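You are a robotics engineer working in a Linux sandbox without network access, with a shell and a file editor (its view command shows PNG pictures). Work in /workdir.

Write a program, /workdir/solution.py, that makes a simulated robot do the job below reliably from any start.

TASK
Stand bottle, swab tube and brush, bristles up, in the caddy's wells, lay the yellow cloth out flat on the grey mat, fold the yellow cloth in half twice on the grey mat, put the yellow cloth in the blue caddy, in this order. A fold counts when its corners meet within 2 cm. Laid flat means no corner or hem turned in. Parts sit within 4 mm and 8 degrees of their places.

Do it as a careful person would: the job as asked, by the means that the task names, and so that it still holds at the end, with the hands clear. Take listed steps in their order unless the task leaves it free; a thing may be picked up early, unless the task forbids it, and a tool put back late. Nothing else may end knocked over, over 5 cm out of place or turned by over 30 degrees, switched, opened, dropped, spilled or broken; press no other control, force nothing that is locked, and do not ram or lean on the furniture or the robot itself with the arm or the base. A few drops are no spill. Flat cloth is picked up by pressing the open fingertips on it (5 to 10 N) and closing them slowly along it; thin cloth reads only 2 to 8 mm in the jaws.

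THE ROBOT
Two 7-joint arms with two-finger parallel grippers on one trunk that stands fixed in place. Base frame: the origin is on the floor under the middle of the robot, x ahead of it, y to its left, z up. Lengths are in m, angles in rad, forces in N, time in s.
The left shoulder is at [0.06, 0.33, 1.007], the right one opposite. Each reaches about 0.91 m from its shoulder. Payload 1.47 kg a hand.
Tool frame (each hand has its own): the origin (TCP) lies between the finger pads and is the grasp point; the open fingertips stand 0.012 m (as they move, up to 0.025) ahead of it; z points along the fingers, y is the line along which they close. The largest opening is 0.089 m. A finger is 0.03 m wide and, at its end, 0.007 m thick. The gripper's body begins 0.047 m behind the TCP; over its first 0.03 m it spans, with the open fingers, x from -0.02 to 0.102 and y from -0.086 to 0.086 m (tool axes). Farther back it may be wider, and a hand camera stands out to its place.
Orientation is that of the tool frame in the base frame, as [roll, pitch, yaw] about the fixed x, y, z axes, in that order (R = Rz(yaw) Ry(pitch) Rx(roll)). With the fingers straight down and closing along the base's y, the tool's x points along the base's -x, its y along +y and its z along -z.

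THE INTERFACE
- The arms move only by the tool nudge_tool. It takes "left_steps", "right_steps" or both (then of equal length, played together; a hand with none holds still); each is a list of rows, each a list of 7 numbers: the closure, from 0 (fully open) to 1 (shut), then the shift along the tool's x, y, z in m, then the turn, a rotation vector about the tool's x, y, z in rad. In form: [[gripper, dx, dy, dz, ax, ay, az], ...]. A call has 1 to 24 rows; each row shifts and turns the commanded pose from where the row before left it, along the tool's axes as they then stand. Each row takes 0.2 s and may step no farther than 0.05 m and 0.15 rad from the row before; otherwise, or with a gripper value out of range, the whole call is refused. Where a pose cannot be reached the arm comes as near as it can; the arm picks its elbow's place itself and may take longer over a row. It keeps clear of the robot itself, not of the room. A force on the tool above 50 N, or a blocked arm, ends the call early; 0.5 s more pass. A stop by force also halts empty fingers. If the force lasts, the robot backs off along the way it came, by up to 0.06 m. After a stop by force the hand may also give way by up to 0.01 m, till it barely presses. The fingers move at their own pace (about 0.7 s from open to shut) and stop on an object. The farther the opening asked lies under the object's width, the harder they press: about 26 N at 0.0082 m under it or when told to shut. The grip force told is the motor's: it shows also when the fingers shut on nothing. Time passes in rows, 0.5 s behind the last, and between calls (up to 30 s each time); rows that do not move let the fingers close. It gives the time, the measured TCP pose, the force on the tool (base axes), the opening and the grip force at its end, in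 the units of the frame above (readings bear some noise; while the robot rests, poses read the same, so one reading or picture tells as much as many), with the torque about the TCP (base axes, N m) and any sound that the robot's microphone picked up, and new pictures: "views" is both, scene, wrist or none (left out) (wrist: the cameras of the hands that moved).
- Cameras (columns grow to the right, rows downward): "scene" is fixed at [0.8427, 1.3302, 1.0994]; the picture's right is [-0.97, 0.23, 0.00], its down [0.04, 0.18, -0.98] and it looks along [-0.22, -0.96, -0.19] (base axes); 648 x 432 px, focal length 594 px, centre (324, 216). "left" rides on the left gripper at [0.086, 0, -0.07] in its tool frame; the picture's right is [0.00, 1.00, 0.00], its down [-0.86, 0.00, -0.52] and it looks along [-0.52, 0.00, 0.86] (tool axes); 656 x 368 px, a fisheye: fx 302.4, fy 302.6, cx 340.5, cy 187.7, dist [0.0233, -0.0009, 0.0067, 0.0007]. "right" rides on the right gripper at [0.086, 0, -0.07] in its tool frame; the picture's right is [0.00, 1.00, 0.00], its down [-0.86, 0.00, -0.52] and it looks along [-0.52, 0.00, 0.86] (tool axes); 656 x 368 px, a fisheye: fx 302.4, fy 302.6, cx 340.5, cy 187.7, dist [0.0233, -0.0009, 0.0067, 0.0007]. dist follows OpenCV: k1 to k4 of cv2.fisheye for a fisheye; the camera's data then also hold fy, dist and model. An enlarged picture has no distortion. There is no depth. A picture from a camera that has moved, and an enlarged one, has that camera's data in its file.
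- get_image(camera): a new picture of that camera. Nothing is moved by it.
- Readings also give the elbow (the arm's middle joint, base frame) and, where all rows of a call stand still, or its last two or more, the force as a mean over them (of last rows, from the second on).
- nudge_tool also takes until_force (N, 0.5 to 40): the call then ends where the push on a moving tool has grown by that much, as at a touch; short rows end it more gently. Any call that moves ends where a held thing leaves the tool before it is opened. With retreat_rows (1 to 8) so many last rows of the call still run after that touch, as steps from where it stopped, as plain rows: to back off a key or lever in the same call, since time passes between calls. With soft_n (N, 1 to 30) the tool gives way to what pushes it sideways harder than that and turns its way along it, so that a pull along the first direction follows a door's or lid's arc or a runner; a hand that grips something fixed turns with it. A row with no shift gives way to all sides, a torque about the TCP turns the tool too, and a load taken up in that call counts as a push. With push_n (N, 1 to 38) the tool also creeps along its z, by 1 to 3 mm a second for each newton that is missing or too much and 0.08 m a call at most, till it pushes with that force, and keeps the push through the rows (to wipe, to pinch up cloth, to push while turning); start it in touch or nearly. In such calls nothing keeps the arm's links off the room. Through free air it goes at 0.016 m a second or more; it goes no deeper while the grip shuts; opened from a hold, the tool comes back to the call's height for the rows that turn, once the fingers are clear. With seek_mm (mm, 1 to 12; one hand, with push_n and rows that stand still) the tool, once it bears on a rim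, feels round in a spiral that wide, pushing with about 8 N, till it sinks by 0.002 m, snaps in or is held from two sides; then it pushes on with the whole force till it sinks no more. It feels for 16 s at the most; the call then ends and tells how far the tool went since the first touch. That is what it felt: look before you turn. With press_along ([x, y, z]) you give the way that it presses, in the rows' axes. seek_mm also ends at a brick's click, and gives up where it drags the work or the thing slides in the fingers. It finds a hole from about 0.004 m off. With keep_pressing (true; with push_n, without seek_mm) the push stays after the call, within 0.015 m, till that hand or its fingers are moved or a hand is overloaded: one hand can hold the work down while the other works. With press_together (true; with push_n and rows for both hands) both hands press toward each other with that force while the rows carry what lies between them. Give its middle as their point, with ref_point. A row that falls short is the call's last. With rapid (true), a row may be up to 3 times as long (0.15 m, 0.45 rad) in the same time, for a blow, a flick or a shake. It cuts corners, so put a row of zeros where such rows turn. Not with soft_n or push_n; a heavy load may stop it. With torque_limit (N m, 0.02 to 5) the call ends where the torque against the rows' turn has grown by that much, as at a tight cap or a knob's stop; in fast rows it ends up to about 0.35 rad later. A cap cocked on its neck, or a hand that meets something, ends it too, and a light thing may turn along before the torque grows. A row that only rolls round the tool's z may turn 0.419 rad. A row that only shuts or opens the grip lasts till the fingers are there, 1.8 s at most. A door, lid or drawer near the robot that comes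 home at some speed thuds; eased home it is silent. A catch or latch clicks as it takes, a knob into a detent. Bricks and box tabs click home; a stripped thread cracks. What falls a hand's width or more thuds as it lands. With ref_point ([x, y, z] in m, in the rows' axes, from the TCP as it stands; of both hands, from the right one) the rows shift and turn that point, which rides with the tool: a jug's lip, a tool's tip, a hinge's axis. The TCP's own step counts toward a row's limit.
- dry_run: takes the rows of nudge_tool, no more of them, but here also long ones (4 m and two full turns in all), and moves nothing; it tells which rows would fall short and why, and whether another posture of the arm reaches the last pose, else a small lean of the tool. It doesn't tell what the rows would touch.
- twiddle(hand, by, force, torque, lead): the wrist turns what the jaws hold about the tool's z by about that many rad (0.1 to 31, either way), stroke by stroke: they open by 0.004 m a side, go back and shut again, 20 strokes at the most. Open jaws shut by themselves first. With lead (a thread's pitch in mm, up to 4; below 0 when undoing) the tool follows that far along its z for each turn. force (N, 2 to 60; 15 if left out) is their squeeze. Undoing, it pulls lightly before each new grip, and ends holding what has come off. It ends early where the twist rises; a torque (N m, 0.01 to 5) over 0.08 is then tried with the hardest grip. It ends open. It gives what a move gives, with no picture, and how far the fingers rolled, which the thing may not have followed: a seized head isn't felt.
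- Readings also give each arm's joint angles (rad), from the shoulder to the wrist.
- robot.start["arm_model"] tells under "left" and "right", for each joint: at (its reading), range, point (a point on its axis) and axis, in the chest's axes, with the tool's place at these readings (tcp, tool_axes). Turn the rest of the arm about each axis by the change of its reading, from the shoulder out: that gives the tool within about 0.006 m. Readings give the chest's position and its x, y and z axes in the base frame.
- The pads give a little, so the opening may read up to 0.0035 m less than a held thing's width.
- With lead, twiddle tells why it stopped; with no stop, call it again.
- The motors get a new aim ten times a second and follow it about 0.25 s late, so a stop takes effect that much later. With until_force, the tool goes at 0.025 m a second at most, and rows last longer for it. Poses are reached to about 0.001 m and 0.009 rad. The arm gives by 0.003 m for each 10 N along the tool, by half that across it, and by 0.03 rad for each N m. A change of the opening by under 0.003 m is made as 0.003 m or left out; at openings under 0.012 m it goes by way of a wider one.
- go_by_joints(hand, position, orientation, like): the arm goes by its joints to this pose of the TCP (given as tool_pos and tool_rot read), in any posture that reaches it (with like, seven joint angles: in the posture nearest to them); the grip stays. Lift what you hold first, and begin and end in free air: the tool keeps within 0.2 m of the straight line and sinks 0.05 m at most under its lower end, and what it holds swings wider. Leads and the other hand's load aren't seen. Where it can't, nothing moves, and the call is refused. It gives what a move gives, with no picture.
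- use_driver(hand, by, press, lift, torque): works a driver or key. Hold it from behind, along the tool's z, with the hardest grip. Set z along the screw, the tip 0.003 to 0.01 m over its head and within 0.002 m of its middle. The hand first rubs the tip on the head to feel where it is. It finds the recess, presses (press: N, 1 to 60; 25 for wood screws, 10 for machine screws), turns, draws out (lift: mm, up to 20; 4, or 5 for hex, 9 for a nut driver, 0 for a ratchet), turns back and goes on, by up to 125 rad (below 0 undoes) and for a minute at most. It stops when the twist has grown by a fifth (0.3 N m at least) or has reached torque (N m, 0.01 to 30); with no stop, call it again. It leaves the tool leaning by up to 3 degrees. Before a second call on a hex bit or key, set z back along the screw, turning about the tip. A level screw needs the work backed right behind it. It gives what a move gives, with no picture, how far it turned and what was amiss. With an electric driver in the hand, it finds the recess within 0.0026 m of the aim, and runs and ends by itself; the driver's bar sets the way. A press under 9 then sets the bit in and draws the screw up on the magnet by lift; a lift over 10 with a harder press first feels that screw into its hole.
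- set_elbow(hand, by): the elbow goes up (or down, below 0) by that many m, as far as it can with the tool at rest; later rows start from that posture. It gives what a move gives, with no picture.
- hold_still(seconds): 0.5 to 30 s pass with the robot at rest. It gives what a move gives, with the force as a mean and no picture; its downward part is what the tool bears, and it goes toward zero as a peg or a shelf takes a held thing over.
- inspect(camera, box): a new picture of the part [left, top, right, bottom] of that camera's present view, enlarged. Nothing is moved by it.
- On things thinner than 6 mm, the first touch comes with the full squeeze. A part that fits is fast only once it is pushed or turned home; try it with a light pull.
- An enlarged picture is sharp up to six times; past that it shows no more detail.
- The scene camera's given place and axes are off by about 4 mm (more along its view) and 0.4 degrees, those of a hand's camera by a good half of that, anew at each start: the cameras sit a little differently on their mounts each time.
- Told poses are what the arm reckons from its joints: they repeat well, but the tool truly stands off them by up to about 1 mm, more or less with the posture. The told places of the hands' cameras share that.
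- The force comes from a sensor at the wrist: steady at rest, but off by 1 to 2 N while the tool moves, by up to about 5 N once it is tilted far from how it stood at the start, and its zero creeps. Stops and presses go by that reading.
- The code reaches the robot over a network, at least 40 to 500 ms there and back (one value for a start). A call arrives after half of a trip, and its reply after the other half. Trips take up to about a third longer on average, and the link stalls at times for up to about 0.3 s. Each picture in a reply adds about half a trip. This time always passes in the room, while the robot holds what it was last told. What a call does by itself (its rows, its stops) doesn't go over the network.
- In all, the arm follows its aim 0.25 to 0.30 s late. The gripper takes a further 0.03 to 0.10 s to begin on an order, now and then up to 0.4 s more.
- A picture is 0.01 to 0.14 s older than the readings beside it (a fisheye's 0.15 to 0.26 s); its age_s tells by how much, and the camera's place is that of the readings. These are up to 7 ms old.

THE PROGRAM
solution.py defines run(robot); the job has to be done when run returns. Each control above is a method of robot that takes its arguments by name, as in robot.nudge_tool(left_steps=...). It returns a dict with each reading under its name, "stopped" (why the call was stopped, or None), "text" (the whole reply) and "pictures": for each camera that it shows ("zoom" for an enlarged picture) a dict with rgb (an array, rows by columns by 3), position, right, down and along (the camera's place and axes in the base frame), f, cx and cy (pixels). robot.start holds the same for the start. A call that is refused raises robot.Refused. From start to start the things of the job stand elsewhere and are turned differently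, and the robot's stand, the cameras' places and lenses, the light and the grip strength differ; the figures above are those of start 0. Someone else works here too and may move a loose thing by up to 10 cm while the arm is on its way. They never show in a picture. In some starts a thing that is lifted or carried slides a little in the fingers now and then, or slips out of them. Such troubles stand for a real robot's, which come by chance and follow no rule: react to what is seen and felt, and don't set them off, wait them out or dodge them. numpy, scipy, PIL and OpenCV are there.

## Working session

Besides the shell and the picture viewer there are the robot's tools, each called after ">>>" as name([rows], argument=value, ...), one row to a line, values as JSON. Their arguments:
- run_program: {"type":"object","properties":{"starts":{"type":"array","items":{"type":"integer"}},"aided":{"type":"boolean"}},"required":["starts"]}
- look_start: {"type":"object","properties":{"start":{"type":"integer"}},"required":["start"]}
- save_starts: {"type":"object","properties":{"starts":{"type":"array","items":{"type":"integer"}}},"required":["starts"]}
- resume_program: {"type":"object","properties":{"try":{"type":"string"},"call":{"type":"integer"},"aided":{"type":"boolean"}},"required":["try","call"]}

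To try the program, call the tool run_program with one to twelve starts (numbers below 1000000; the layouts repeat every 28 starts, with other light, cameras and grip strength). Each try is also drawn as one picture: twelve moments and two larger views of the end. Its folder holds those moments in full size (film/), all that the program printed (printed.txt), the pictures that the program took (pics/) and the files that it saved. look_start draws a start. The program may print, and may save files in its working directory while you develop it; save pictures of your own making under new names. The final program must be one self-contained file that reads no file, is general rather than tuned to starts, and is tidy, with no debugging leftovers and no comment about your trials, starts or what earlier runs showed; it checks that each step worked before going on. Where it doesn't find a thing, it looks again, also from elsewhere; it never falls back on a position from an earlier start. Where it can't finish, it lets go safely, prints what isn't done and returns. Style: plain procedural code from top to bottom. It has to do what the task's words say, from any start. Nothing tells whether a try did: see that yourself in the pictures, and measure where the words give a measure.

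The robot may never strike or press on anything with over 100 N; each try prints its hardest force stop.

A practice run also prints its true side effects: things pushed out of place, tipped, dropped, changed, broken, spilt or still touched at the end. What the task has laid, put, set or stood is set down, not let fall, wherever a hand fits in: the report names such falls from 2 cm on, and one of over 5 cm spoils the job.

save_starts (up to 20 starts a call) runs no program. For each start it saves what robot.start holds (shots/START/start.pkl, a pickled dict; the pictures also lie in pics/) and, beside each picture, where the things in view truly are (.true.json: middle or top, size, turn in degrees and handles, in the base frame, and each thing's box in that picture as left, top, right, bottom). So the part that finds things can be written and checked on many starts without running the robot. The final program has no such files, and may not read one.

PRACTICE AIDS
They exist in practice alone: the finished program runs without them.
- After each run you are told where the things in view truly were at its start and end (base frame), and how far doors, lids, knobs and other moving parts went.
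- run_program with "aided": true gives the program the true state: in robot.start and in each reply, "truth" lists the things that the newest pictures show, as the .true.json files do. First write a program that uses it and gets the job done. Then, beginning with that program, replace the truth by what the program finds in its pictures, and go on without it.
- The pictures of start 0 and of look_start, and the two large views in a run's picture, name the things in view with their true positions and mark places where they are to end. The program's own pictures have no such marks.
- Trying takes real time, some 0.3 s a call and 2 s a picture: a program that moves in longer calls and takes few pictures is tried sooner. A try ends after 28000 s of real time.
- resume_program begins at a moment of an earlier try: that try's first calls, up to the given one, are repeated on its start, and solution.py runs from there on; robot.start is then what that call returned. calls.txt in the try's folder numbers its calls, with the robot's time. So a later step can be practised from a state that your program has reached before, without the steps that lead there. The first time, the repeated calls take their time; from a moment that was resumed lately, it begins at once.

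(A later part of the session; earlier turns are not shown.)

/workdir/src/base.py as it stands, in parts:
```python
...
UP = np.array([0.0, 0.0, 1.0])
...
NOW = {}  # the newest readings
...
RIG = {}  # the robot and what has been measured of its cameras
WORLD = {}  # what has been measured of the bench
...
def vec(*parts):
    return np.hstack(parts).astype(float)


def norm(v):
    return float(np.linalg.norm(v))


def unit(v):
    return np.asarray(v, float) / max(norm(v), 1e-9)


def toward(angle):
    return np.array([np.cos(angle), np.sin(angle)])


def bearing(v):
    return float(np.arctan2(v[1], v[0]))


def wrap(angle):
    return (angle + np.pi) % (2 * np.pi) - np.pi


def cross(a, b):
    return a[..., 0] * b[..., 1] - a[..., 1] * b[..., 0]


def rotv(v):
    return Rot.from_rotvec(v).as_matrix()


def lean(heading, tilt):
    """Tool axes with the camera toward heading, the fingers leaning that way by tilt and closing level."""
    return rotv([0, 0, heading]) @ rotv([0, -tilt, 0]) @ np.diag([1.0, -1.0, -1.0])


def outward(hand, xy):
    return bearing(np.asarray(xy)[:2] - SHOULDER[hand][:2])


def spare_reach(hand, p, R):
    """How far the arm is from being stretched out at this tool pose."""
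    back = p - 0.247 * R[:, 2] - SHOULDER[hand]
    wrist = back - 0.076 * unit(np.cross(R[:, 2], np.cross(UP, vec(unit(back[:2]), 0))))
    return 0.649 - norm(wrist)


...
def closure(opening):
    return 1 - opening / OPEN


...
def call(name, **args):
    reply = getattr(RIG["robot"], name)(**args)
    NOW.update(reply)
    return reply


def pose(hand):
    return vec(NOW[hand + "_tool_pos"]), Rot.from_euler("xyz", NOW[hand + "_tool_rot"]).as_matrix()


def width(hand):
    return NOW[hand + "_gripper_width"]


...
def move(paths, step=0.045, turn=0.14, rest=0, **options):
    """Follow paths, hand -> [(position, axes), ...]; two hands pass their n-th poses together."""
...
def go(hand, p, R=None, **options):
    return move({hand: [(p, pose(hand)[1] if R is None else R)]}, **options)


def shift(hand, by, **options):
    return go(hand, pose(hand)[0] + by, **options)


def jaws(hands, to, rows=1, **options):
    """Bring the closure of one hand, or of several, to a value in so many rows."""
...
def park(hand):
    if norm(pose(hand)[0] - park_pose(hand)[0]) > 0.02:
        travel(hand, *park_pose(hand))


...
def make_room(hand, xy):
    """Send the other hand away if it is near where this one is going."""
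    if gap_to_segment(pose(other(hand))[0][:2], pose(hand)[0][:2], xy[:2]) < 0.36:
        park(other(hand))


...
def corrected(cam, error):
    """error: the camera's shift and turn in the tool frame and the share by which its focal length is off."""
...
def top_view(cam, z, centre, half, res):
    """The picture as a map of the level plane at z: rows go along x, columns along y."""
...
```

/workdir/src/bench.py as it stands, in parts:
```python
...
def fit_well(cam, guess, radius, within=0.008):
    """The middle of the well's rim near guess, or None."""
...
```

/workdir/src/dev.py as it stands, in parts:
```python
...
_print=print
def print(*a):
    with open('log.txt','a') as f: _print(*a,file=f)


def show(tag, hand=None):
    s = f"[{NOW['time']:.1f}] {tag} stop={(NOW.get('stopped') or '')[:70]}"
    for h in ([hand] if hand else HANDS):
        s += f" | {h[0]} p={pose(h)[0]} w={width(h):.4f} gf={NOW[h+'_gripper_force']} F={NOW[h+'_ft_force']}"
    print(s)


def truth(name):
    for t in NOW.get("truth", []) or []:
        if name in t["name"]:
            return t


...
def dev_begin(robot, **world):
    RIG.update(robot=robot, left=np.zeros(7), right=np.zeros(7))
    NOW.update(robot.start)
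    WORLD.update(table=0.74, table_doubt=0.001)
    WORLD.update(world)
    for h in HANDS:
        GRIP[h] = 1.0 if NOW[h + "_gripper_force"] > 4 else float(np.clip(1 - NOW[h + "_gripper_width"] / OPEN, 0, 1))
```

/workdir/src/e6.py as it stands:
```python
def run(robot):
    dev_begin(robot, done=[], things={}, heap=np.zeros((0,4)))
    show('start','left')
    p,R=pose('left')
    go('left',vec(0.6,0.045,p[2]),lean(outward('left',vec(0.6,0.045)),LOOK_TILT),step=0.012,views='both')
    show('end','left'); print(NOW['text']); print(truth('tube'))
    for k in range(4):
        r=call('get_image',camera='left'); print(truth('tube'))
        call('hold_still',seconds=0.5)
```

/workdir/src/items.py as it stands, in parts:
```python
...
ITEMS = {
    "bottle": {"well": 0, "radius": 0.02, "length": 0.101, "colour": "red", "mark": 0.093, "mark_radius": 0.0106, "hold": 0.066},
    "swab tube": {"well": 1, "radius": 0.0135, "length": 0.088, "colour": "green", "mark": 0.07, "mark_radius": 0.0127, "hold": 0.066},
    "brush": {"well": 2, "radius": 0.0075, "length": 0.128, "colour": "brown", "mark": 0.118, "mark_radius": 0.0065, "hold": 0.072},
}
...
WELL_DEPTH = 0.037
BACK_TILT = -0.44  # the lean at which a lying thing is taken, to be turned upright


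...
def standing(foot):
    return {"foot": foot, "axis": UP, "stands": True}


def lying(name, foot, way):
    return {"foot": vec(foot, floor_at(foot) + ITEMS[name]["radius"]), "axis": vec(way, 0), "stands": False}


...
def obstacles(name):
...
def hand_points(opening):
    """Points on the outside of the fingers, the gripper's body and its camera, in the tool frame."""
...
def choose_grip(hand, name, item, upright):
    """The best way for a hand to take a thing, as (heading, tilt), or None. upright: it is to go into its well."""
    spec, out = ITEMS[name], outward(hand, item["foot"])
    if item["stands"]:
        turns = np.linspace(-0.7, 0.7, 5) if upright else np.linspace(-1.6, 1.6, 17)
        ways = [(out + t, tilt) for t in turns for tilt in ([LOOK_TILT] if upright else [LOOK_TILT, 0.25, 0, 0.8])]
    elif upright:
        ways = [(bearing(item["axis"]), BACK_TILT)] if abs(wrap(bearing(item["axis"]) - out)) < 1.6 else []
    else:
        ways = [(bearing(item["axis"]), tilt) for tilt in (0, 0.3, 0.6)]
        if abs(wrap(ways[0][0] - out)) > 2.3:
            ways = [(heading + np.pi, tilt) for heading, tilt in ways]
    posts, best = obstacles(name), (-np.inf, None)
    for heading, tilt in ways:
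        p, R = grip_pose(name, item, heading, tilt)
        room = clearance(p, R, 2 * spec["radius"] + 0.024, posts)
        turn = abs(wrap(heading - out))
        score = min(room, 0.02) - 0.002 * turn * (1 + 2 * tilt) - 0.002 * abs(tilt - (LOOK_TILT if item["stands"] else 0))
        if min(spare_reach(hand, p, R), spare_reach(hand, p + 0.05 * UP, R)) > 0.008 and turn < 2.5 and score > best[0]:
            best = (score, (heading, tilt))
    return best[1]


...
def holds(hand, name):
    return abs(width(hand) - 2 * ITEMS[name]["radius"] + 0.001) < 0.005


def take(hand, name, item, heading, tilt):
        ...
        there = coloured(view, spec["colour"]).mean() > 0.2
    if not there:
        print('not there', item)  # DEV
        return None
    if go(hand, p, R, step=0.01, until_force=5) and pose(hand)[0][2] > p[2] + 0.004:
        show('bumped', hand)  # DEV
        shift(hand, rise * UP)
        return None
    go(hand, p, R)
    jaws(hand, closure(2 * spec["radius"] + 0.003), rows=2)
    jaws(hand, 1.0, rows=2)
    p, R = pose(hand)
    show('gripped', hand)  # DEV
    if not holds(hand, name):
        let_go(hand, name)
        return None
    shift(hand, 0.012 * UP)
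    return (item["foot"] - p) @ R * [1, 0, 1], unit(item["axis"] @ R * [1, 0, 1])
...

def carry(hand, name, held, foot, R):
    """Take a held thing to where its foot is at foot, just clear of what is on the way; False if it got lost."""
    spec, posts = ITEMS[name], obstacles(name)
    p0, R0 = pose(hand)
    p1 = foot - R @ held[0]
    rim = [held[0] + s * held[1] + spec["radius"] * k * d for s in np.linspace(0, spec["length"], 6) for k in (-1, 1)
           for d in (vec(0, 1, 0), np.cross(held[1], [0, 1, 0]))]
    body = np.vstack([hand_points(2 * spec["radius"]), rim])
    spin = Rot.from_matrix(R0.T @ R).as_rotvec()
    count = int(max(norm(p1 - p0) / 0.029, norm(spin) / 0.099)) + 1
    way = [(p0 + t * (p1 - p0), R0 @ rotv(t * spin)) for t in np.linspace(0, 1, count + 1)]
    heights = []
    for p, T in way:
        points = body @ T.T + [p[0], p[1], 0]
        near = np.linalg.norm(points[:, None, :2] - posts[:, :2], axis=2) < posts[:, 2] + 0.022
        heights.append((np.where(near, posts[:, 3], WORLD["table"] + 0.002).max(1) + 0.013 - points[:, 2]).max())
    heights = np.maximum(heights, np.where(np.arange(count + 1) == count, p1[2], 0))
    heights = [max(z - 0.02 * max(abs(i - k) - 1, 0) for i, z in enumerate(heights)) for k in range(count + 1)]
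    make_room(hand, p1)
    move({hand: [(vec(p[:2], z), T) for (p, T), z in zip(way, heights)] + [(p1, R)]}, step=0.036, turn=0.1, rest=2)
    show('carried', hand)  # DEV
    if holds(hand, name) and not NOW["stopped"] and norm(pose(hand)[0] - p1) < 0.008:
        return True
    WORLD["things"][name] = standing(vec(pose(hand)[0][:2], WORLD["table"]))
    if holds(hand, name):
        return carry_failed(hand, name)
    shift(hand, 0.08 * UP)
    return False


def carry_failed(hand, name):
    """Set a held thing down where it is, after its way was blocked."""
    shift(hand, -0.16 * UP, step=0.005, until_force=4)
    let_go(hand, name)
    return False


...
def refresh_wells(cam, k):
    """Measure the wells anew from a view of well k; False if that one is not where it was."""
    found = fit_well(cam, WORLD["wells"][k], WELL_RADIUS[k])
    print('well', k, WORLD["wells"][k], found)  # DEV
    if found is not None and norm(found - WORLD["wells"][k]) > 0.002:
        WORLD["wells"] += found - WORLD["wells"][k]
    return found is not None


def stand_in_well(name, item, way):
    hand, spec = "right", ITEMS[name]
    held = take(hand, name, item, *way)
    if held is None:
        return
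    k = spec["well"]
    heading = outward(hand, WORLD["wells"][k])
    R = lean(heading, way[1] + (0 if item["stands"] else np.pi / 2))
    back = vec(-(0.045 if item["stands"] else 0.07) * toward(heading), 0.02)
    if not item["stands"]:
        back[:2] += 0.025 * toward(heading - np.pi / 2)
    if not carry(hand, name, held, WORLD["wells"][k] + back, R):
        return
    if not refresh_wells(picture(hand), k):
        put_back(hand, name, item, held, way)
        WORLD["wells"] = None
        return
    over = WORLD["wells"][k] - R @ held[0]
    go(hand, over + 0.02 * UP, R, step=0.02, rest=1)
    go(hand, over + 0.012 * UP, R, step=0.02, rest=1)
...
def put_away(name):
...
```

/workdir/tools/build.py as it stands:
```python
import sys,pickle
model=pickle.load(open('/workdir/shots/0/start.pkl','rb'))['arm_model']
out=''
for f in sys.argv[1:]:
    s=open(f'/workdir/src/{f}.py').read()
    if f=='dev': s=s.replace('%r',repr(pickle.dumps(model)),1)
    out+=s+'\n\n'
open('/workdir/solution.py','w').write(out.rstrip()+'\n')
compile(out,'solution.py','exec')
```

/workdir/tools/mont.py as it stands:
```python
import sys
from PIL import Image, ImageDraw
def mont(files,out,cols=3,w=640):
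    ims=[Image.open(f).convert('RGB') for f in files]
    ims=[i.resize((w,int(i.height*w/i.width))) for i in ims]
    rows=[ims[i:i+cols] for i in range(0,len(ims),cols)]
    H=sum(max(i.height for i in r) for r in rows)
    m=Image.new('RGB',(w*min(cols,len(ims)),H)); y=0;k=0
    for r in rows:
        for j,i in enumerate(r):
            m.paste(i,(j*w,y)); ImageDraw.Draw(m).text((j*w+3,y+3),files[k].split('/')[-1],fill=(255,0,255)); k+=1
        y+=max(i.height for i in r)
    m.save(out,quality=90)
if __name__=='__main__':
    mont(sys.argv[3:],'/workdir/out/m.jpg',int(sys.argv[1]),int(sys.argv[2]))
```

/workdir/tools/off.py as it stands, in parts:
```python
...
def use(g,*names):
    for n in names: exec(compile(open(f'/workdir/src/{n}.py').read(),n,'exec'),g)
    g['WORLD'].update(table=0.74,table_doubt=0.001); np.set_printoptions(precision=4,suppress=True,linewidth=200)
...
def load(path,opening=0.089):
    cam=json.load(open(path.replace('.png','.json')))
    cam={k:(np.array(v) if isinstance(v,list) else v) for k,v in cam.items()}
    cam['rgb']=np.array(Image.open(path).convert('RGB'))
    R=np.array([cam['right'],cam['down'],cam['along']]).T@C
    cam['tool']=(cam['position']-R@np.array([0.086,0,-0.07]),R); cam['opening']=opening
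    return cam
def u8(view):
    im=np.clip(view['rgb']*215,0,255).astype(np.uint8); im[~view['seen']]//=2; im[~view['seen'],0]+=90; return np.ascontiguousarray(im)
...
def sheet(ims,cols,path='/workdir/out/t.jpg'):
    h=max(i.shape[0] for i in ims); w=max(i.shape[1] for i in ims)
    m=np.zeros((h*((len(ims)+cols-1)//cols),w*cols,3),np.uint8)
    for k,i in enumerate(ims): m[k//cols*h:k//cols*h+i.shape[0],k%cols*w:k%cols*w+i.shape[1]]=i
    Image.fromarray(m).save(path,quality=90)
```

View /workdir/out/m.jpg

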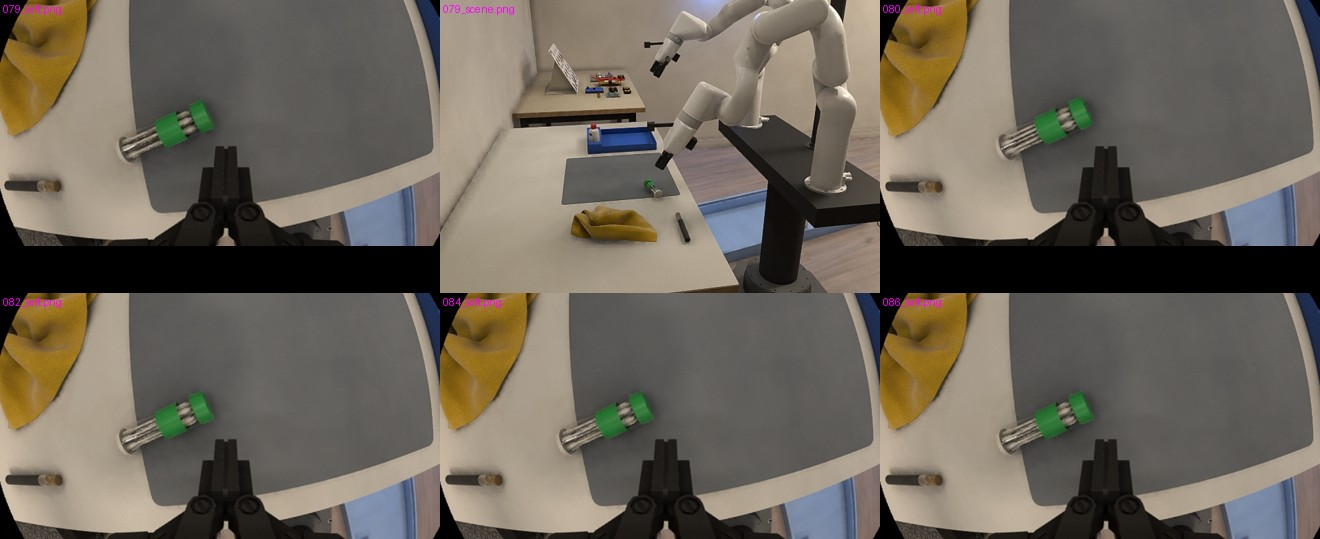

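```bash
cd /workdir && python3 - <<'E'
s=open('src/items.py').read()
old=s[s.index('def carry(hand'):s.index('def carry_failed')]
new='''def carry_way(name, held, start, goal, lane):
    """Tool poses from start to goal that keep beyond x = lane and just clear of what is on the way, and their cost."""
    spec, posts = ITEMS[name], obstacles(name)
    rim = [held[0] + s * held[1] + spec["radius"] * k * d for s in np.linspace(0, spec["length"], 6) for k in (-1, 1)
           for d in (vec(0, 1, 0), np.cross(held[1], [0, 1, 0]))]
    body = np.vstack([hand_points(2 * spec["radius"]), rim])
    (p0, R0), (p1, R1) = start, goal
    spin = Rot.from_matrix(R0.T @ R1).as_rotvec()
    corners = np.array([p0[:2], *(vec(max(p[0], lane), p[1] + 0.1 * (q[1] - p[1])) for p, q in ((p0, p1), (p1, p0))), p1[:2]])
    run = np.cumsum(vec(0, np.linalg.norm(np.diff(corners, axis=0), axis=1) + 1e-6))
    count = int(max(run[-1] / 0.018, norm(spin) / 0.089)) + 1
    way, heights = [], []
    for t in np.linspace(0, 1, count + 1):
        xy, R = vec(*(np.interp(t * run[-1], run, corners[:, i]) for i in range(2))), R0 @ rotv(t * spin)
        points = body @ R.T + vec(xy, 0)
        near = np.linalg.norm(points[:, None, :2] - posts[:, :2], axis=2) < posts[:, 2] + 0.02
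        heights.append((np.where(near, posts[:, 3], WORLD["table"] + 0.002).max(1) + 0.013 - points[:, 2]).max())
        way.append((xy, R))
    heights[-1] = max(heights[-1], p1[2])
    heights = [max(z - 0.012 * max(abs(i - k) - 1, 0) for i, z in enumerate(heights)) for k in range(count + 1)]
    way = [(vec(xy, z), R) for (xy, R), z in zip(way, heights)]
    return way, sum(0.02 + p[2] - min(p0[2], p1[2]) + 1.5 * max(0, WORLD["edge"] + 0.15 - p[0]) for p, R in way)


def carry(hand, name, held, foot, R):
    """Take a held thing to where its foot is at foot, low and away from the bench's edge; False if it got lost."""
    goal = (foot - R @ held[0], R)
    ways = [carry_way(name, held, pose(hand), goal, WORLD["edge"] + lane) for lane in (0, 0.08, 0.11, 0.14, 0.17, 0.2)]
    way = min(ways, key=lambda w: w[1] + sum(spare_reach(hand, *at) < 0.005 for at in w[0]))[0]
    make_room(hand, goal[0])
    move({hand: way + [goal]}, step=0.023, turn=0.09, rest=2)
    show('carried', hand)  # DEV
    if holds(hand, name) and not NOW["stopped"] and norm(pose(hand)[0] - goal[0]) < 0.008:
        return True
    WORLD["things"][name] = standing(vec(pose(hand)[0][:2], WORLD["table"]))
    if holds(hand, name):
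        return carry_failed(hand, name)
    shift(hand, 0.08 * UP)
    return False


'''
s=s.replace(old,new)
s=s.replace('''    go(hand, p, R)
    jaws(hand, closure(2 * spec["radius"] + 0.003), rows=2)''','''    if name == "brush" and not item["stands"]:
        shift(hand, -0.008 * UP, step=0.002, until_force=1.5)
    else:
        go(hand, p, R)
    jaws(hand, closure(2 * spec["radius"] + 0.003), rows=2)''')
s=s.replace('back[:2] += 0.025 * toward','back[:2] += 0.04 * toward')
open('src/items.py','w').write(s)
open('src/e6.py','w').write('''def run(robot):
    dev_begin(robot, done=['bottle','swab tube'], heap=np.zeros((0,4)), mat=vec(0.71,0.08,0), edge=0.495, wells=np.array([[0.783,-0.178,0.78],[0.783,-0.2475,0.78],[0.783,-0.308,0.78]]), things={})
    WORLD['things']['brush']=lying('brush',vec(0.58,0.04),toward(-0.8))
    try:
        put_away('brush')
    except Trouble as e:
        _print('TROUBLE',e)
    park('right')
''')
E
grep calib runs/010_start2/log.txt; sed -n '100,110p' runs/010_start2/calls.txt;  python3 tools/build.py base bench items dev e6
```

```text
calib [ 0.0016  0.0018  0.0005 -0.0036  0.0002 -0.0009 -0.0001] [[ 0.7826 -0.1778  0.7804]
100 170.8 s nudge_tool
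101 171.8 s nudge_tool
102 173.9 s nudge_tool
103 178.9 s nudge_tool
104 180.7 s nudge_tool
105 182.4 s nudge_tool
106 184.0 s nudge_tool
107 187.5 s nudge_tool
108 190.4 s nudge_tool
109 190.6 s get_image
110 194.6 s nudge_tool
```

>>> resume_program(try="runs/010_start2", call=107, aided=true)

```text
start 2: the program ran to its end; ended at 282 s after 50 calls; force stops 0; side effects: none; picture: runs/012_start2/film.png
truly, at the start (base frame, m): flux cleaner bottle middle [0.576, 0.331, 0.79], turned -107.0 degrees; swab tube middle [0.517, 0.233, 0.784], turned -88.0 degrees; flux brush middle [0.563, 0.466, 0.747], turned 175.0 degrees; yellow cloth middle [0.773, 0.434, 0.76], its own corners [[0.787, 0.468, 0.741], [0.857, 0.396, 0.769], [0.834, 0.377, 0.784], [0.643, 0.454, 0.741]], 28% lying open; grey mat top [0.71, 0.08, 0.742], turned -90.0 degrees; blue caddy top [0.647, -0.24, 0.744], turned -90.0 degrees; blue caddy middle [0.675, -0.24, 0.76], turned -90.0 degrees
truly, at the end (base frame, m): flux cleaner bottle middle [0.783, -0.178, 0.794], turned -157.0 degrees; swab tube middle [0.784, -0.247, 0.788], turned -129.0 degrees; flux brush middle [0.708, -0.002, 0.75], turned -89.0 degrees; yellow cloth middle [0.773, 0.434, 0.76], its own corners [[0.787, 0.468, 0.741], [0.857, 0.396, 0.769], [0.834, 0.377, 0.784], [0.643, 0.454, 0.741]], 28% lying open; grey mat top [0.71, 0.08, 0.742], turned -90.0 degrees; blue caddy top [0.647, -0.24, 0.744], turned -90.0 degrees; blue caddy middle [0.675, -0.24, 0.76], turned -90.0 degrees
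TROUBLE the caddy was not found
```

```bash
cd /workdir && cut -c1-220 runs/012_start2/log.txt | head -40
```

```text
brush [ 0.6173 -0.0046] False [0.62, -0.005, 0.749]
[201.8] gripped stop= | r p=[ 0.6292 -0.0163  0.7712] w=0.0147 gf=26.9 F=[-0.9, 0.1, 3.1]
[205.7] carried stop=stopped in row 11 (right hand): the held thing left the tool; the comm | r p=[ 0.6763 -0.1588  0.8686] w=0.0000 gf=21.9 F=[-0.4, -0.1, 0.3]
brush [ 0.7053 -0.0854] False [0.707, -0.087, 0.75]
[221.6] gripped stop= | r p=[ 0.7073 -0.085   0.7708] w=0.0147 gf=26.9 F=[-0.7, -0.5, 3.1]
[225.6] carried stop= | r p=[ 0.6232 -0.013   0.7834] w=0.0147 gf=27.5 F=[-0.3, 0.1, 0.0]
[227.4] set down stop=stopped in row 5 (right hand): the force on the tool changed by as muc | r p=[ 0.6236 -0.0125  0.7708] w=0.0147 gf=26.7 F=[-0.2, -0.1, 0.3]
brush [ 0.6212 -0.0116] False [0.623, -0.012, 0.749]
[245.1] gripped stop= | r p=[ 0.6324 -0.023   0.771 ] w=0.0147 gf=26.4 F=[-0.1, 0.1, 3.4]
[251.7] carried stop= | r p=[ 0.6926 -0.3499  0.8814] w=0.0147 gf=26.0 F=[-0.3, -0.1, -0.1]
well 2 [ 0.783 -0.308  0.78 ] None
[255.9] carried stop=stopped in row 17 (right hand): the held thing left the tool; the comm | r p=[ 0.6684 -0.0861  0.8312] w=0.0000 gf=22.1 F=[-0.3, -0.2, -0.2]
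```

```bash
cd /workdir && sed -n '108,122p' runs/012_start2/calls.txt; cat > src/e6.py <<'E'
def run(robot):
    dev_begin(robot)
    h='right'
    p,R=pose(h)
    def rel():
        call('get_image',camera=h); t=truth('brush'); p,R=pose(h); show('',h); print('   ',t, (np.array(t['centre'])-p)@R if t else None, NOW['right_joint angles'])
    rel()
    go(h,p+0.11*UP); rel()
    R1=lean(0.03,1.13); sp=Rot.from_matrix(R.T@R1).as_rotvec()
    for t in np.linspace(0,1,7)[1:]:
        go(h,p+0.11*UP,R@rotv(t*sp),turn=0.09); rel()
    call('hold_still',seconds=10); rel()
E
python3 tools/build.py base bench items dev e6
```

```text
108 190.6 s nudge_tool
109 190.8 s get_image
110 194.9 s nudge_tool
111 195.2 s get_image
112 197.6 s nudge_tool
113 199.0 s nudge_tool
114 200.5 s nudge_tool
115 201.8 s nudge_tool
116 202.9 s nudge_tool
117 205.7 s nudge_tool
118 206.9 s nudge_tool
119 209.5 s nudge_tool
120 209.8 s get_image
121 211.7 s nudge_tool
122 211.9 s get_image
```

>>> resume_program(try="runs/012_start2", call=115, aided=true)

```text
start 2: the program ran to its end; ended at 226 s after 17 calls; force stops 0; side effects: kit brush is still touched; picture: runs/013_start2/film.png
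truly, at the start (base frame, m): flux cleaner bottle middle [0.576, 0.331, 0.79], turned -107.0 degrees; swab tube middle [0.517, 0.233, 0.784], turned -88.0 degrees; flux brush middle [0.563, 0.466, 0.747], turned 175.0 degrees; yellow cloth middle [0.773, 0.434, 0.76], its own corners [[0.787, 0.468, 0.741], [0.857, 0.396, 0.769], [0.834, 0.377, 0.784], [0.643, 0.454, 0.741]], 28% lying open; grey mat top [0.71, 0.08, 0.742], turned -90.0 degrees; blue caddy top [0.647, -0.24, 0.744], turned -90.0 degrees; blue caddy middle [0.675, -0.24, 0.76], turned -90.0 degrees
truly, at the end (base frame, m): flux cleaner bottle middle [0.783, -0.178, 0.794], turned -157.0 degrees; swab tube middle [0.784, -0.247, 0.788], turned -129.0 degrees; flux brush middle [0.651, -0.016, 0.867], turned -12.0 degrees; yellow cloth middle [0.773, 0.434, 0.76], its own corners [[0.787, 0.468, 0.741], [0.857, 0.396, 0.769], [0.834, 0.377, 0.784], [0.643, 0.454, 0.741]], 28% lying open; grey mat top [0.71, 0.08, 0.742], turned -90.0 degrees; blue caddy top [0.647, -0.24, 0.744], turned -90.0 degrees; blue caddy middle [0.675, -0.24, 0.76], turned -90.0 degrees
```

```bash
cd /workdir && cut -c1-320 runs/013_start2/log.txt | head -40; python3 tools/mont.py 3 440 $(ls runs/013_start2/pics/*right.png | tail -9)
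```

```text
[201.8]  stop= | r p=[ 0.6291 -0.0163  0.7711] w=0.0147 gf=27.0 F=[-0.9, 0.1, 3.1]
    {'name': 'flux brush', 'centre': [0.619, -0.006, 0.749], 'size': [0.015, 0.015, 0.128], 'yaw': -134.0, 'tilt': 90, 'foot_top_z': [0.74, 0.759]} [-0.0037 -0.0004  0.0261] [0.117, 1.08, 0.468, 1.066, -0.01, 1.232, 1.159]
[203.6]  stop= | r p=[ 0.6293 -0.0159  0.8809] w=0.0147 gf=26.8 F=[-0.2, 0.0, 0.2]
    {'name': 'flux brush', 'centre': [0.619, -0.006, 0.859], 'size': [0.015, 0.015, 0.128], 'yaw': -135.0, 'tilt': 90, 'foot_top_z': [0.85, 0.868]} [-0.0036 -0.0001  0.0259] [0.129, 0.962, 0.476, 0.951, 0.024, 1.45, 1.21]
[205.4]  stop= | r p=[ 0.6293 -0.0168  0.8802] w=0.0147 gf=26.6 F=[-0.4, 0.0, 0.1]
    {'name': 'flux brush', 'centre': [0.624, -0.01, 0.856], 'size': [0.015, 0.015, 0.128], 'yaw': -71.0, 'tilt': 76, 'foot_top_z': [0.832, 0.88]} [-0.0038  0.0001  0.0254] [0.141, 0.75, 0.442, 1.297, -0.099, 1.143, 1.157]
[207.2]  stop= | r p=[ 0.6295 -0.0158  0.8817] w=0.0147 gf=26.8 F=[-0.2, 0.1, 0.3]
    {'name': 'flux brush', 'centre': [0.63, -0.012, 0.856], 'size': [0.015, 0.015, 0.128], 'yaw': -44.0, 'tilt': 61, 'foot_top_z': [0.818, 0.894]} [-0.0035  0.0003  0.0258] [0.197, 0.604, 0.386, 1.546, -0.269, 0.876, 1.18]
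[209.1]  stop= | r p=[ 0.6286 -0.0159  0.8809] w=0.0147 gf=26.5 F=[-0.5, -0.1, 0.0]
    {'name': 'flux brush', 'centre': [0.635, -0.014, 0.856], 'size': [0.015, 0.015, 0.128], 'yaw': -32.0, 'tilt': 46, 'foot_top_z': [0.806, 0.906]} [-0.0035  0.      0.0255] [0.298, 0.501, 0.278, 1.749, -0.522, 0.627, 1.3]
[211.0]  stop= | r p=[ 0.6297 -0.0167  0.8821] w=0.0147 gf=26.2 F=[-0.2, -0.1, 0.0]
    {'name': 'flux brush', 'centre': [0.642, -0.016, 0.859], 'size': [0.015, 0.015, 0.128], 'yaw': -24.0, 'tilt': 31, 'foot_top_z': [0.8, 0.918]} [-0.0038  0.0001  0.0259] [0.44, 0.445, 0.108, 1.88, -0.976, 0.435, 1.62]
[212.9]  stop= | r p=[ 0.6286 -0.0164  0.8804] w=0.0147 gf=26.4 F=[-0.3, 0.0, -0.1]
    {'name': 'flux brush', 'centre': [0.646, -0.016, 0.861], 'size': [0.015, 0.015, 0.128], 'yaw': -19.0, 'tilt': 16, 'foot_top_z': [0.797, 0.925]} [-0.0039 -0.0003  0.0258] [0.621, 0.438, -0.077, 1.923, -1.578, 0.405, 2.103]
[214.9]  stop= | r p=[ 0.6296 -0.0162  0.881 ] w=0.0147 gf=26.9 F=[-0.3, -0.2, 0.0]
    {'name': 'flux brush', 'centre': [0.651, -0.016, 0.867], 'size': [0.015, 0.015, 0.128], 'yaw': -12.0, 'tilt': 0, 'foot_top_z': [0.803, 0.931]} [-0.0035  0.0005  0.0253] [0.698, 0.445, -0.099, 1.981, -2.105, 0.579, 2.498]
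[225.8]  stop= | r p=[ 0.6297 -0.0165  0.881 ] w=0.0147 gf=26.9 F=[-0.2, -0.1, -0.2]
    {'name': 'flux brush', 'centre': [0.651, -0.016, 0.867], 'size': [0.015, 0.015, 0.128], 'yaw': -12.0, 'tilt': 0, 'foot_top_z': [0.803, 0.931]} [-0.0035  0.0002  0.0253] [0.696, 0.445, -0.099, 1.981, -2.103, 0.578, 2.498]
```

View /workdir/out/m.jpg

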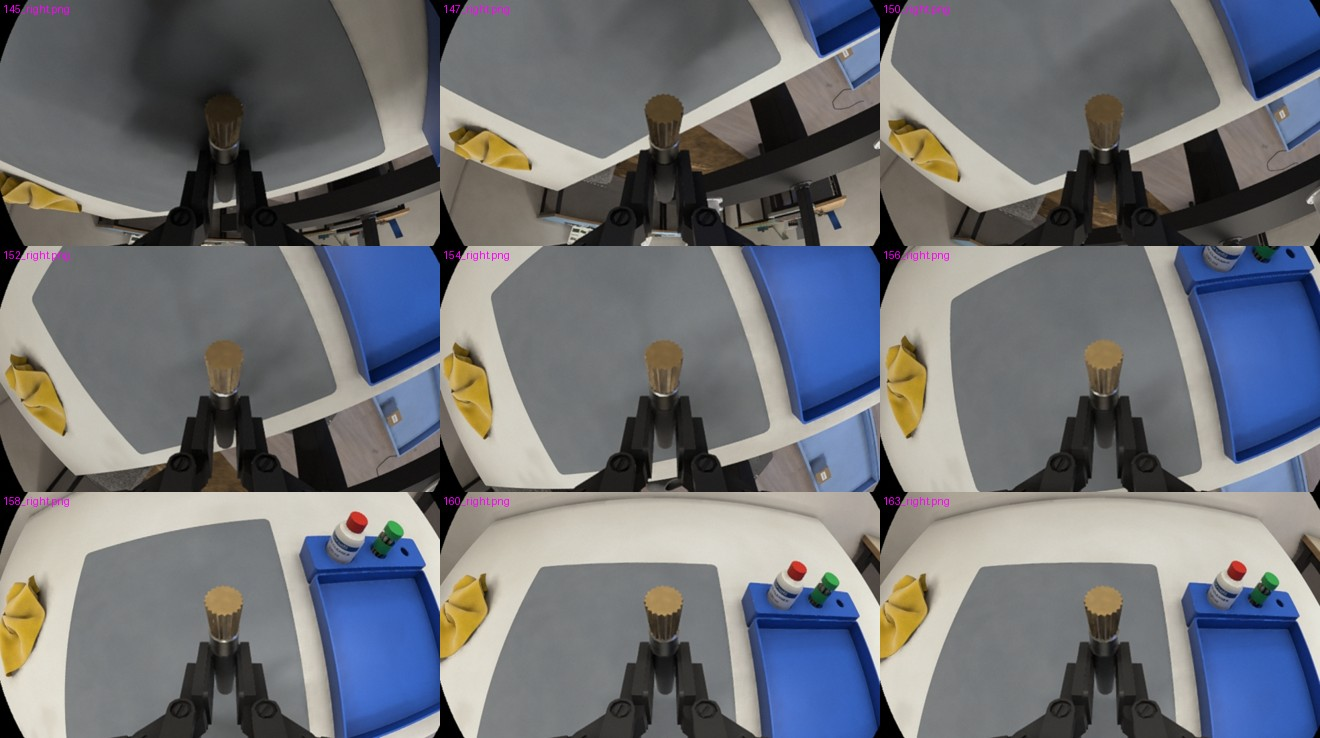

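```bash
cd /workdir && cat > src/e6.py <<'E'
def run(robot):
    dev_begin(robot)
    h='right'
    p,R=pose(h)
    def rel():
        call('get_image',camera=h); t=truth('brush'); p,R=pose(h); print(NOW['time'],p,width(h),(t['centre'],t['tilt']) if t else None, (np.array(t['centre'])-p)@R if t else None)
    rel()
    for k in range(14):
        shift(h,vec(0,0.035 if k%8<4 else -0.035,0),step=0.02); rel()
        if width(h)<0.005: break
E
python3 tools/build.py base bench items dev e6; tail -2 runs/013_start2/calls.txt
```

```text
131 225.8 s hold_still
132 226.0 s get_image
```

>>> resume_program(try="runs/013_start2", call=130, aided=true)

```text
start 2: the program ran to its end; ended at 235 s after 29 calls; force stops 0; side effects: kit brush is still touched; picture: runs/014_start2/film.png
truly, at the start (base frame, m): flux cleaner bottle middle [0.576, 0.331, 0.79], turned -107.0 degrees; swab tube middle [0.517, 0.233, 0.784], turned -88.0 degrees; flux brush middle [0.563, 0.466, 0.747], turned 175.0 degrees; yellow cloth middle [0.773, 0.434, 0.76], its own corners [[0.787, 0.468, 0.741], [0.857, 0.396, 0.769], [0.834, 0.377, 0.784], [0.643, 0.454, 0.741]], 28% lying open; grey mat top [0.71, 0.08, 0.742], turned -90.0 degrees; blue caddy top [0.647, -0.24, 0.744], turned -90.0 degrees; blue caddy middle [0.675, -0.24, 0.76], turned -90.0 degrees
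truly, at the end (base frame, m): flux cleaner bottle middle [0.783, -0.178, 0.794], turned -157.0 degrees; swab tube middle [0.784, -0.247, 0.788], turned -129.0 degrees; flux brush middle [0.652, 0.055, 0.866], turned -12.0 degrees; yellow cloth middle [0.773, 0.434, 0.76], its own corners [[0.787, 0.468, 0.741], [0.857, 0.396, 0.769], [0.834, 0.377, 0.784], [0.643, 0.454, 0.741]], 28% lying open; grey mat top [0.71, 0.08, 0.742], turned -90.0 degrees; blue caddy top [0.647, -0.24, 0.744], turned -90.0 degrees; blue caddy middle [0.675, -0.24, 0.76], turned -90.0 degrees
```

```bash
cd /workdir && cut -c1-320 runs/014_start2/log.txt | head -40
```

```text
215.1 [ 0.6296 -0.0162  0.8813] 0.0147 ([0.651, -0.016, 0.867], 0) [-0.0038  0.0005  0.0255]
216.8 [0.6288 0.0182 0.8806] 0.0147 ([0.651, 0.019, 0.867], 0) [-0.0027 -0.      0.0259]
218.2 [0.6291 0.0533 0.8811] 0.0147 ([0.651, 0.054, 0.867], 0) [-0.0033  0.      0.0258]
219.7 [0.6292 0.0892 0.8814] 0.0147 ([0.651, 0.09, 0.867], 0) [-0.0036 -0.0001  0.0259]
221.1 [0.6291 0.1235 0.8809] 0.0147 ([0.651, 0.124, 0.867], 0) [-0.0032  0.0002  0.0257]
222.4 [0.6292 0.0879 0.8812] 0.0147 ([0.651, 0.088, 0.866], 0) [-0.0044  0.0006  0.0262]
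223.8 [0.6291 0.0539 0.8817] 0.0147 ([0.651, 0.054, 0.866], 0) [-0.0048  0.0006  0.0265]
225.2 [0.6293 0.0185 0.8812] 0.0147 ([0.651, 0.019, 0.867], 0) [-0.0035  0.0002  0.0257]
226.7 [ 0.6288 -0.0163  0.8811] 0.0147 ([0.651, -0.016, 0.867], 0) [-0.0032  0.0005  0.0261]
228.1 [0.6294 0.0182 0.8806] 0.0147 ([0.651, 0.02, 0.866], 0) [-0.0039 -0.001   0.0258]
229.5 [0.6296 0.0534 0.881 ] 0.0147 ([0.651, 0.054, 0.867], 0) [-0.0035  0.0001  0.0253]
230.8 [0.6296 0.0889 0.8805] 0.0147 ([0.651, 0.09, 0.866], 0) [-0.0039 -0.0004  0.0256]
232.2 [0.6292 0.1231 0.8804] 0.0147 ([0.651, 0.124, 0.866], 0) [-0.0037 -0.0002  0.0259]
233.6 [0.6299 0.0885 0.8813] 0.0147 ([0.651, 0.089, 0.866], 0) [-0.0048  0.0002  0.0256]
235.1 [0.6299 0.0536 0.8806] 0.0147 ([0.652, 0.054, 0.866], 0) [-0.0037  0.0003  0.0262]
```

```bash
cd /workdir && cat > src/e6.py <<'E'
def run(robot):
    dev_begin(robot, done=['bottle','swab tube'], heap=np.zeros((0,4)), mat=vec(0.71,0.08,0), edge=0.495, wells=np.array([[0.783,-0.178,0.78],[0.783,-0.2475,0.78],[0.783,-0.308,0.78]]), things={})
    h='right'
    p,R=pose(h)
    def rel():
        call('get_image',camera=h); t=truth('brush'); p,R=pose(h); print(NOW['time'],p,width(h),(t['centre'],t['tilt'],t['foot_top_z']) if t else None, (np.array(t['centre'])-p)@R if t else None, NOW['right_joint angles'])
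    rel()
    ax=vec(R[:2,0],0); ax=unit(ax)@R
    held=(vec(-0.0037,0,0.026)-0.064*ax,ax)
    W=WORLD['wells'][2]; hd=outward(h,W); R1=lean(hd,BACK_TILT+np.pi/2)
    foot=W+vec(-0.07*toward(hd)+0.04*toward(hd-np.pi/2),0.02)
    goal=(foot-R1@held[0],R1)
    ways = [carry_way('brush', held, pose(h), goal, WORLD["edge"] + lane) for lane in (0, 0.08, 0.11, 0.14, 0.17, 0.2)]
    way = min(ways, key=lambda w: w[1] + sum(spare_reach(h, *at) < 0.005 for at in w[0]))[0]
    for q,T in way: print('way',q,q+T@held[0])
    for k in range(0,len(way),2):
        move({h:way[k:k+2]},step=0.023,turn=0.09); rel()
        if width(h)<0.005: break
E
python3 tools/build.py base bench items dev e6
```

```text
(no output)
```

>>> resume_program(try="runs/012_start2", call=116, aided=true)

```text
start 2: the program ran to its end; ended at 206 s after 5 calls; force stops 0; side effects: none; picture: runs/015_start2/film.png
truly, at the start (base frame, m): flux cleaner bottle middle [0.576, 0.331, 0.79], turned -107.0 degrees; swab tube middle [0.517, 0.233, 0.784], turned -88.0 degrees; flux brush middle [0.563, 0.466, 0.747], turned 175.0 degrees; yellow cloth middle [0.773, 0.434, 0.76], its own corners [[0.787, 0.468, 0.741], [0.857, 0.396, 0.769], [0.834, 0.377, 0.784], [0.643, 0.454, 0.741]], 28% lying open; grey mat top [0.71, 0.08, 0.742], turned -90.0 degrees; blue caddy top [0.647, -0.24, 0.744], turned -90.0 degrees; blue caddy middle [0.675, -0.24, 0.76], turned -90.0 degrees
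truly, at the end (base frame, m): flux cleaner bottle middle [0.783, -0.178, 0.794], turned -157.0 degrees; swab tube middle [0.784, -0.247, 0.788], turned -129.0 degrees; flux brush middle [0.655, -0.038, 0.75], turned -130.0 degrees; yellow cloth middle [0.773, 0.434, 0.76], its own corners [[0.787, 0.468, 0.741], [0.857, 0.396, 0.769], [0.834, 0.377, 0.784], [0.643, 0.454, 0.741]], 28% lying open; grey mat top [0.71, 0.08, 0.742], turned -90.0 degrees; blue caddy top [0.647, -0.24, 0.744], turned -90.0 degrees; blue caddy middle [0.675, -0.24, 0.76], turned -90.0 degrees
```

```bash
cd /workdir && cut -c1-320 runs/015_start2/log.txt | head -60
```

```text
202.9 [ 0.6294 -0.0162  0.7823] 0.0147 ([0.619, -0.006, 0.761], 90, [0.751, 0.77]) [-0.0041 -0.0002  0.0255] [0.119, 1.066, 0.468, 1.054, -0.007, 1.257, 1.164]
way [ 0.6294 -0.0162  0.7902] [0.5729 0.0382 0.7682]
way [ 0.6422 -0.0282  0.7958] [0.5859 0.0237 0.7681]
way [ 0.655  -0.0403  0.8011] [0.5994 0.009  0.7678]
way [ 0.6654 -0.0535  0.8089] [ 0.611  -0.007   0.7701]
way [ 0.6672 -0.071   0.8209] [ 0.6145 -0.0273  0.7768]
way [ 0.669  -0.0885  0.8329] [ 0.6185 -0.0477  0.7837]
way [ 0.6707 -0.106   0.8449] [ 0.6229 -0.0683  0.7909]
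way [ 0.6725 -0.1234  0.8569] [ 0.6278 -0.0888  0.7984]
way [ 0.6743 -0.1409  0.8652] [ 0.6331 -0.1094  0.8025]
way [ 0.6761 -0.1584  0.8682] [ 0.6388 -0.13    0.8016]
way [ 0.6779 -0.1759  0.8682] [ 0.6448 -0.1505  0.7982]
way [ 0.6797 -0.1934  0.8682] [ 0.6512 -0.171   0.7952]
way [ 0.6814 -0.2108  0.8562] [ 0.6579 -0.1914  0.7807]
way [ 0.6832 -0.2283  0.8442] [ 0.6649 -0.2118  0.7666]
way [ 0.685  -0.2458  0.8381] [ 0.6721 -0.232   0.7589]
way [ 0.6868 -0.2633  0.8382] [ 0.6795 -0.2521  0.7579]
way [ 0.6886 -0.2808  0.8494] [ 0.687  -0.272   0.7684]
way [ 0.6904 -0.2983  0.8614] [ 0.6946 -0.2918  0.7803]
way [ 0.6921 -0.3157  0.8734] [ 0.7023 -0.3114  0.7927]
way [ 0.6923 -0.3333  0.8784] [ 0.7084 -0.3309  0.7986]
way [ 0.6923 -0.3509  0.8784] [ 0.7142 -0.3501  0.8   ]
204.5 [ 0.6422 -0.0279  0.7964] 0.0147 ([0.634, -0.019, 0.774], 86, [0.76, 0.787]) [-0.0032 -0.0004  0.0253] [0.117, 1.019, 0.45, 1.084, -0.04, 1.227, 1.14]
206.1 [ 0.6652 -0.0531  0.8081] 0.0 ([0.655, -0.038, 0.75], 90, [0.74, 0.759]) [-0.0047 -0.0012  0.0607] [0.11, 0.937, 0.412, 1.173, -0.122, 1.122, 1.077]
```

```bash
cd /workdir && python3 - <<'E'
s=open('src/items.py').read()
s=s.replace('''"mark_radius": 0.0106, "hold": 0.066}''','''"mark_radius": 0.0106, "hold": 0.066, "back": -0.25}''')
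s=s.replace('''"mark_radius": 0.0127, "hold": 0.066}''','''"mark_radius": 0.0127, "hold": 0.066, "back": -0.2}''')
s=s.replace('''"mark_radius": 0.0065, "hold": 0.072}''','''"mark_radius": 0.0065, "hold": 0.079, "back": 0.0}''')
s=s.replace('''BACK_TILT = -0.44  # the lean at which a lying thing is taken, to be turned upright\n''','')
s=s.replace('''ways = [(bearing(item["axis"]), BACK_TILT)] if abs(wrap(bearing(item["axis"]) - out)) < 1.6 else []''','''ways = [(bearing(item["axis"]), spec["back"])] if -2.2 < wrap(bearing(item["axis"]) - out) < -0.7 else []''')
s=s.replace('''    heading = outward(hand, WORLD["wells"][k])
''','''    heading = outward(hand, WORLD["wells"][k]) - (0 if item["stands"] else 0.4)
''')
s=s.replace('''    if not item["stands"]:
        back[:2] += 0.04 * toward(heading - np.pi / 2)
''','''    if not item["stands"]:
        back[:2] = -0.035 * toward(heading) + 0.05 * toward(heading - np.pi / 2)
''')
s=s.replace('''back = vec(-(0.045 if item["stands"] else 0.07) * toward(heading), 0.02)''','''back = vec(-0.045 * toward(heading), 0.02)''')
s=s.replace('''    print('well', k, WORLD["wells"][k], found)  # DEV''','''    print('well', k, WORLD["wells"][k], found, NOW['right_joint angles'])  # DEV''')
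open('src/items.py','w').write(s)
open('src/e6.py','w').write('''def run(robot):
    dev_begin(robot, done=['bottle','swab tube'], heap=np.zeros((0,4)), mat=vec(0.71,0.08,0), edge=0.495, wells=np.array([[0.783,-0.178,0.78],[0.783,-0.2475,0.78],[0.783,-0.308,0.78]]), things={})
    RIG['right']=vec(0.0016,0.0018,0.0005,-0.0036,0.0002,-0.0009,-0.0001)
    WORLD['things']['brush']=lying('brush',vec(0.58,0.04),toward(-0.8))
    try:
        put_away('brush')
    except Trouble as e:
        _print('TROUBLE',e)
    park('right')
''')
E
python3 tools/build.py base bench items dev e6
```

```text
(no output)
```

>>> resume_program(try="runs/010_start2", call=107, aided=true)

```text
start 2: the program ran to its end; ended at 242 s after 26 calls; force stops 0; side effects: none; picture: runs/016_start2/film.png
truly, at the start (base frame, m): flux cleaner bottle middle [0.576, 0.331, 0.79], turned -107.0 degrees; swab tube middle [0.517, 0.233, 0.784], turned -88.0 degrees; flux brush middle [0.563, 0.466, 0.747], turned 175.0 degrees; yellow cloth middle [0.773, 0.434, 0.76], its own corners [[0.787, 0.468, 0.741], [0.857, 0.396, 0.769], [0.834, 0.377, 0.784], [0.643, 0.454, 0.741]], 28% lying open; grey mat top [0.71, 0.08, 0.742], turned -90.0 degrees; blue caddy top [0.647, -0.24, 0.744], turned -90.0 degrees; blue caddy middle [0.675, -0.24, 0.76], turned -90.0 degrees
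truly, at the end (base frame, m): flux cleaner bottle middle [0.783, -0.178, 0.794], turned -157.0 degrees; swab tube middle [0.784, -0.247, 0.788], turned -129.0 degrees; flux brush middle [0.62, -0.006, 0.749], turned -134.0 degrees; yellow cloth middle [0.773, 0.434, 0.76], its own corners [[0.787, 0.468, 0.741], [0.857, 0.396, 0.769], [0.834, 0.377, 0.784], [0.643, 0.454, 0.741]], 28% lying open; grey mat top [0.71, 0.08, 0.742], turned -90.0 degrees; blue caddy top [0.647, -0.24, 0.744], turned -90.0 degrees; blue caddy middle [0.675, -0.24, 0.76], turned -90.0 degrees
TROUBLE the caddy was not found
```

```bash
cd /workdir && cut -c1-250 runs/016_start2/log.txt | head -60
```

```text
brush [ 0.6205 -0.0061] False [0.62, -0.005, 0.749]
[201.4] gripped stop= | r p=[ 0.6316 -0.0168  0.7671] w=0.0147 gf=27.7 F=[-0.4, -0.3, 2.7]
[207.7] carried stop= | r p=[ 0.7168 -0.3353  0.8797] w=0.0143 gf=27.4 F=[-0.3, 0.1, 0.2]
well 2 [ 0.783 -0.308  0.78 ] None [0.576, 0.63, -0.44, 2.08, -2.477, 1.037, 3.061]
[213.3] carried stop= | r p=[ 0.6314 -0.0171  0.7883] w=0.0143 gf=27.1 F=[-0.1, 0.0, 0.0]
```

```bash
cd /workdir && ls runs/016_start2/pics/*right.png; ls runs/016_start2/film; python3 tools/mont.py 2 656 $(ls runs/016_start2/pics/*right.png | sed -n '4p') runs/016_start2/film/0[345]*
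```

```text
runs/016_start2/pics/136_right.png
runs/016_start2/pics/139_right.png
runs/016_start2/pics/147_right.png
runs/016_start2/pics/154_right.png
runs/016_start2/pics/156_right.png
runs/016_start2/pics/158_right.png
runs/016_start2/pics/161_right.png
runs/016_start2/pics/163_right.png
00_184s.png
01_184s.png
02_195s.png
03_195s.png
04_208s.png
05_208s.png
06_222s.png
07_222s.png
08_235s.png
09_235s.png
10_242s.png
11_242s.png
```

View /workdir/out/m.jpg

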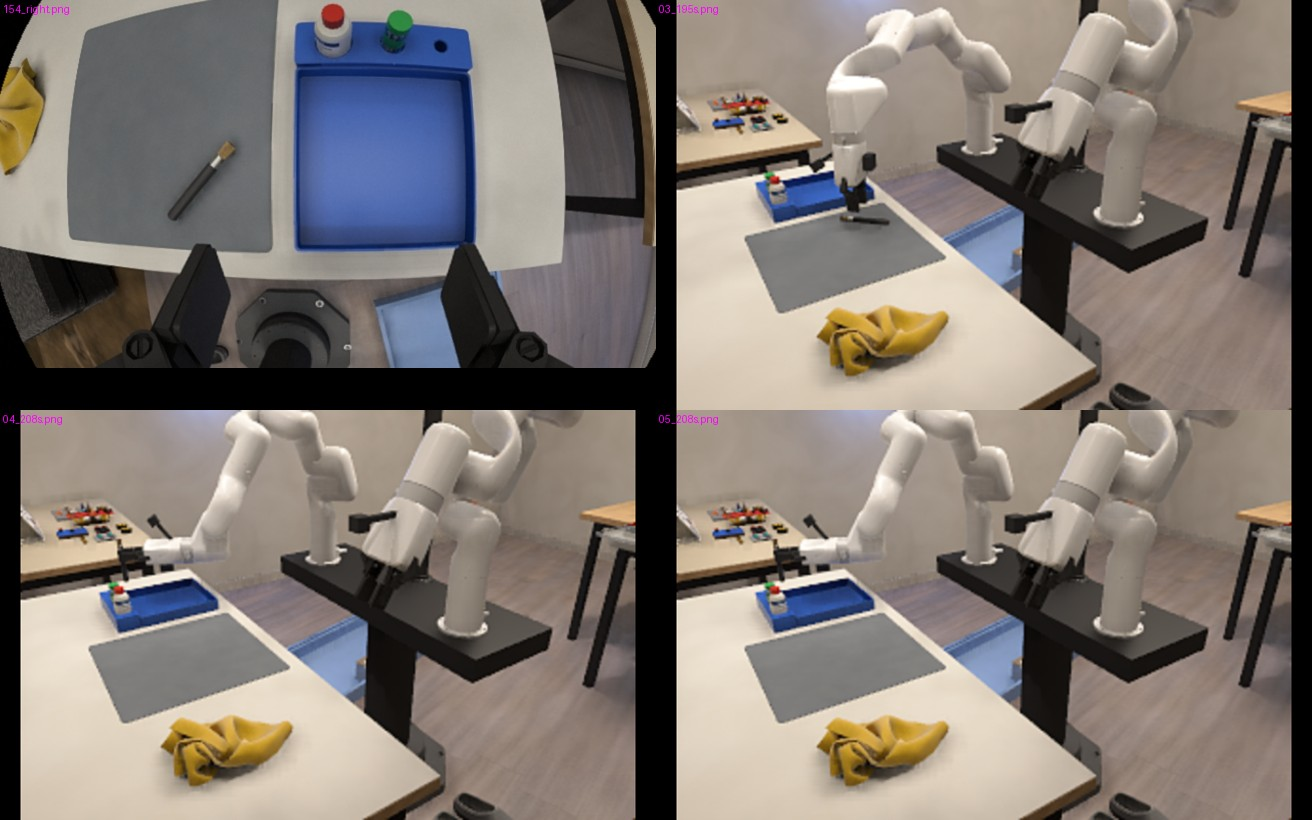

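```bash
cd /workdir && cat > tools/t1.py <<'E'
import sys; sys.path.insert(0,'tools')
from off import *
use(globals(),'base','bench','items')
ims=[]
for f in ['runs/016_start2/pics/147_right.png']+sorted(glob.glob('runs/012_start2/pics/*right.png'))[7:8]:
    cam=corrected(load(f,0.0147),vec(0.0016,0.0018,0.0005,-0.0036,0.0002,-0.0009,-0.0001))
    g=vec(0.783,-0.308,0.78)
    v=top_view(cam,0.78,g,0.04,0.0002); ims+=[cam['rgb'],u8(v)]
    print(f,fit_well(cam,g,0.008))
sheet(ims,2)
E
python3 tools/t1.py
```

```text
runs/016_start2/pics/147_right.png None
runs/012_start2/pics/175_right.png None
```

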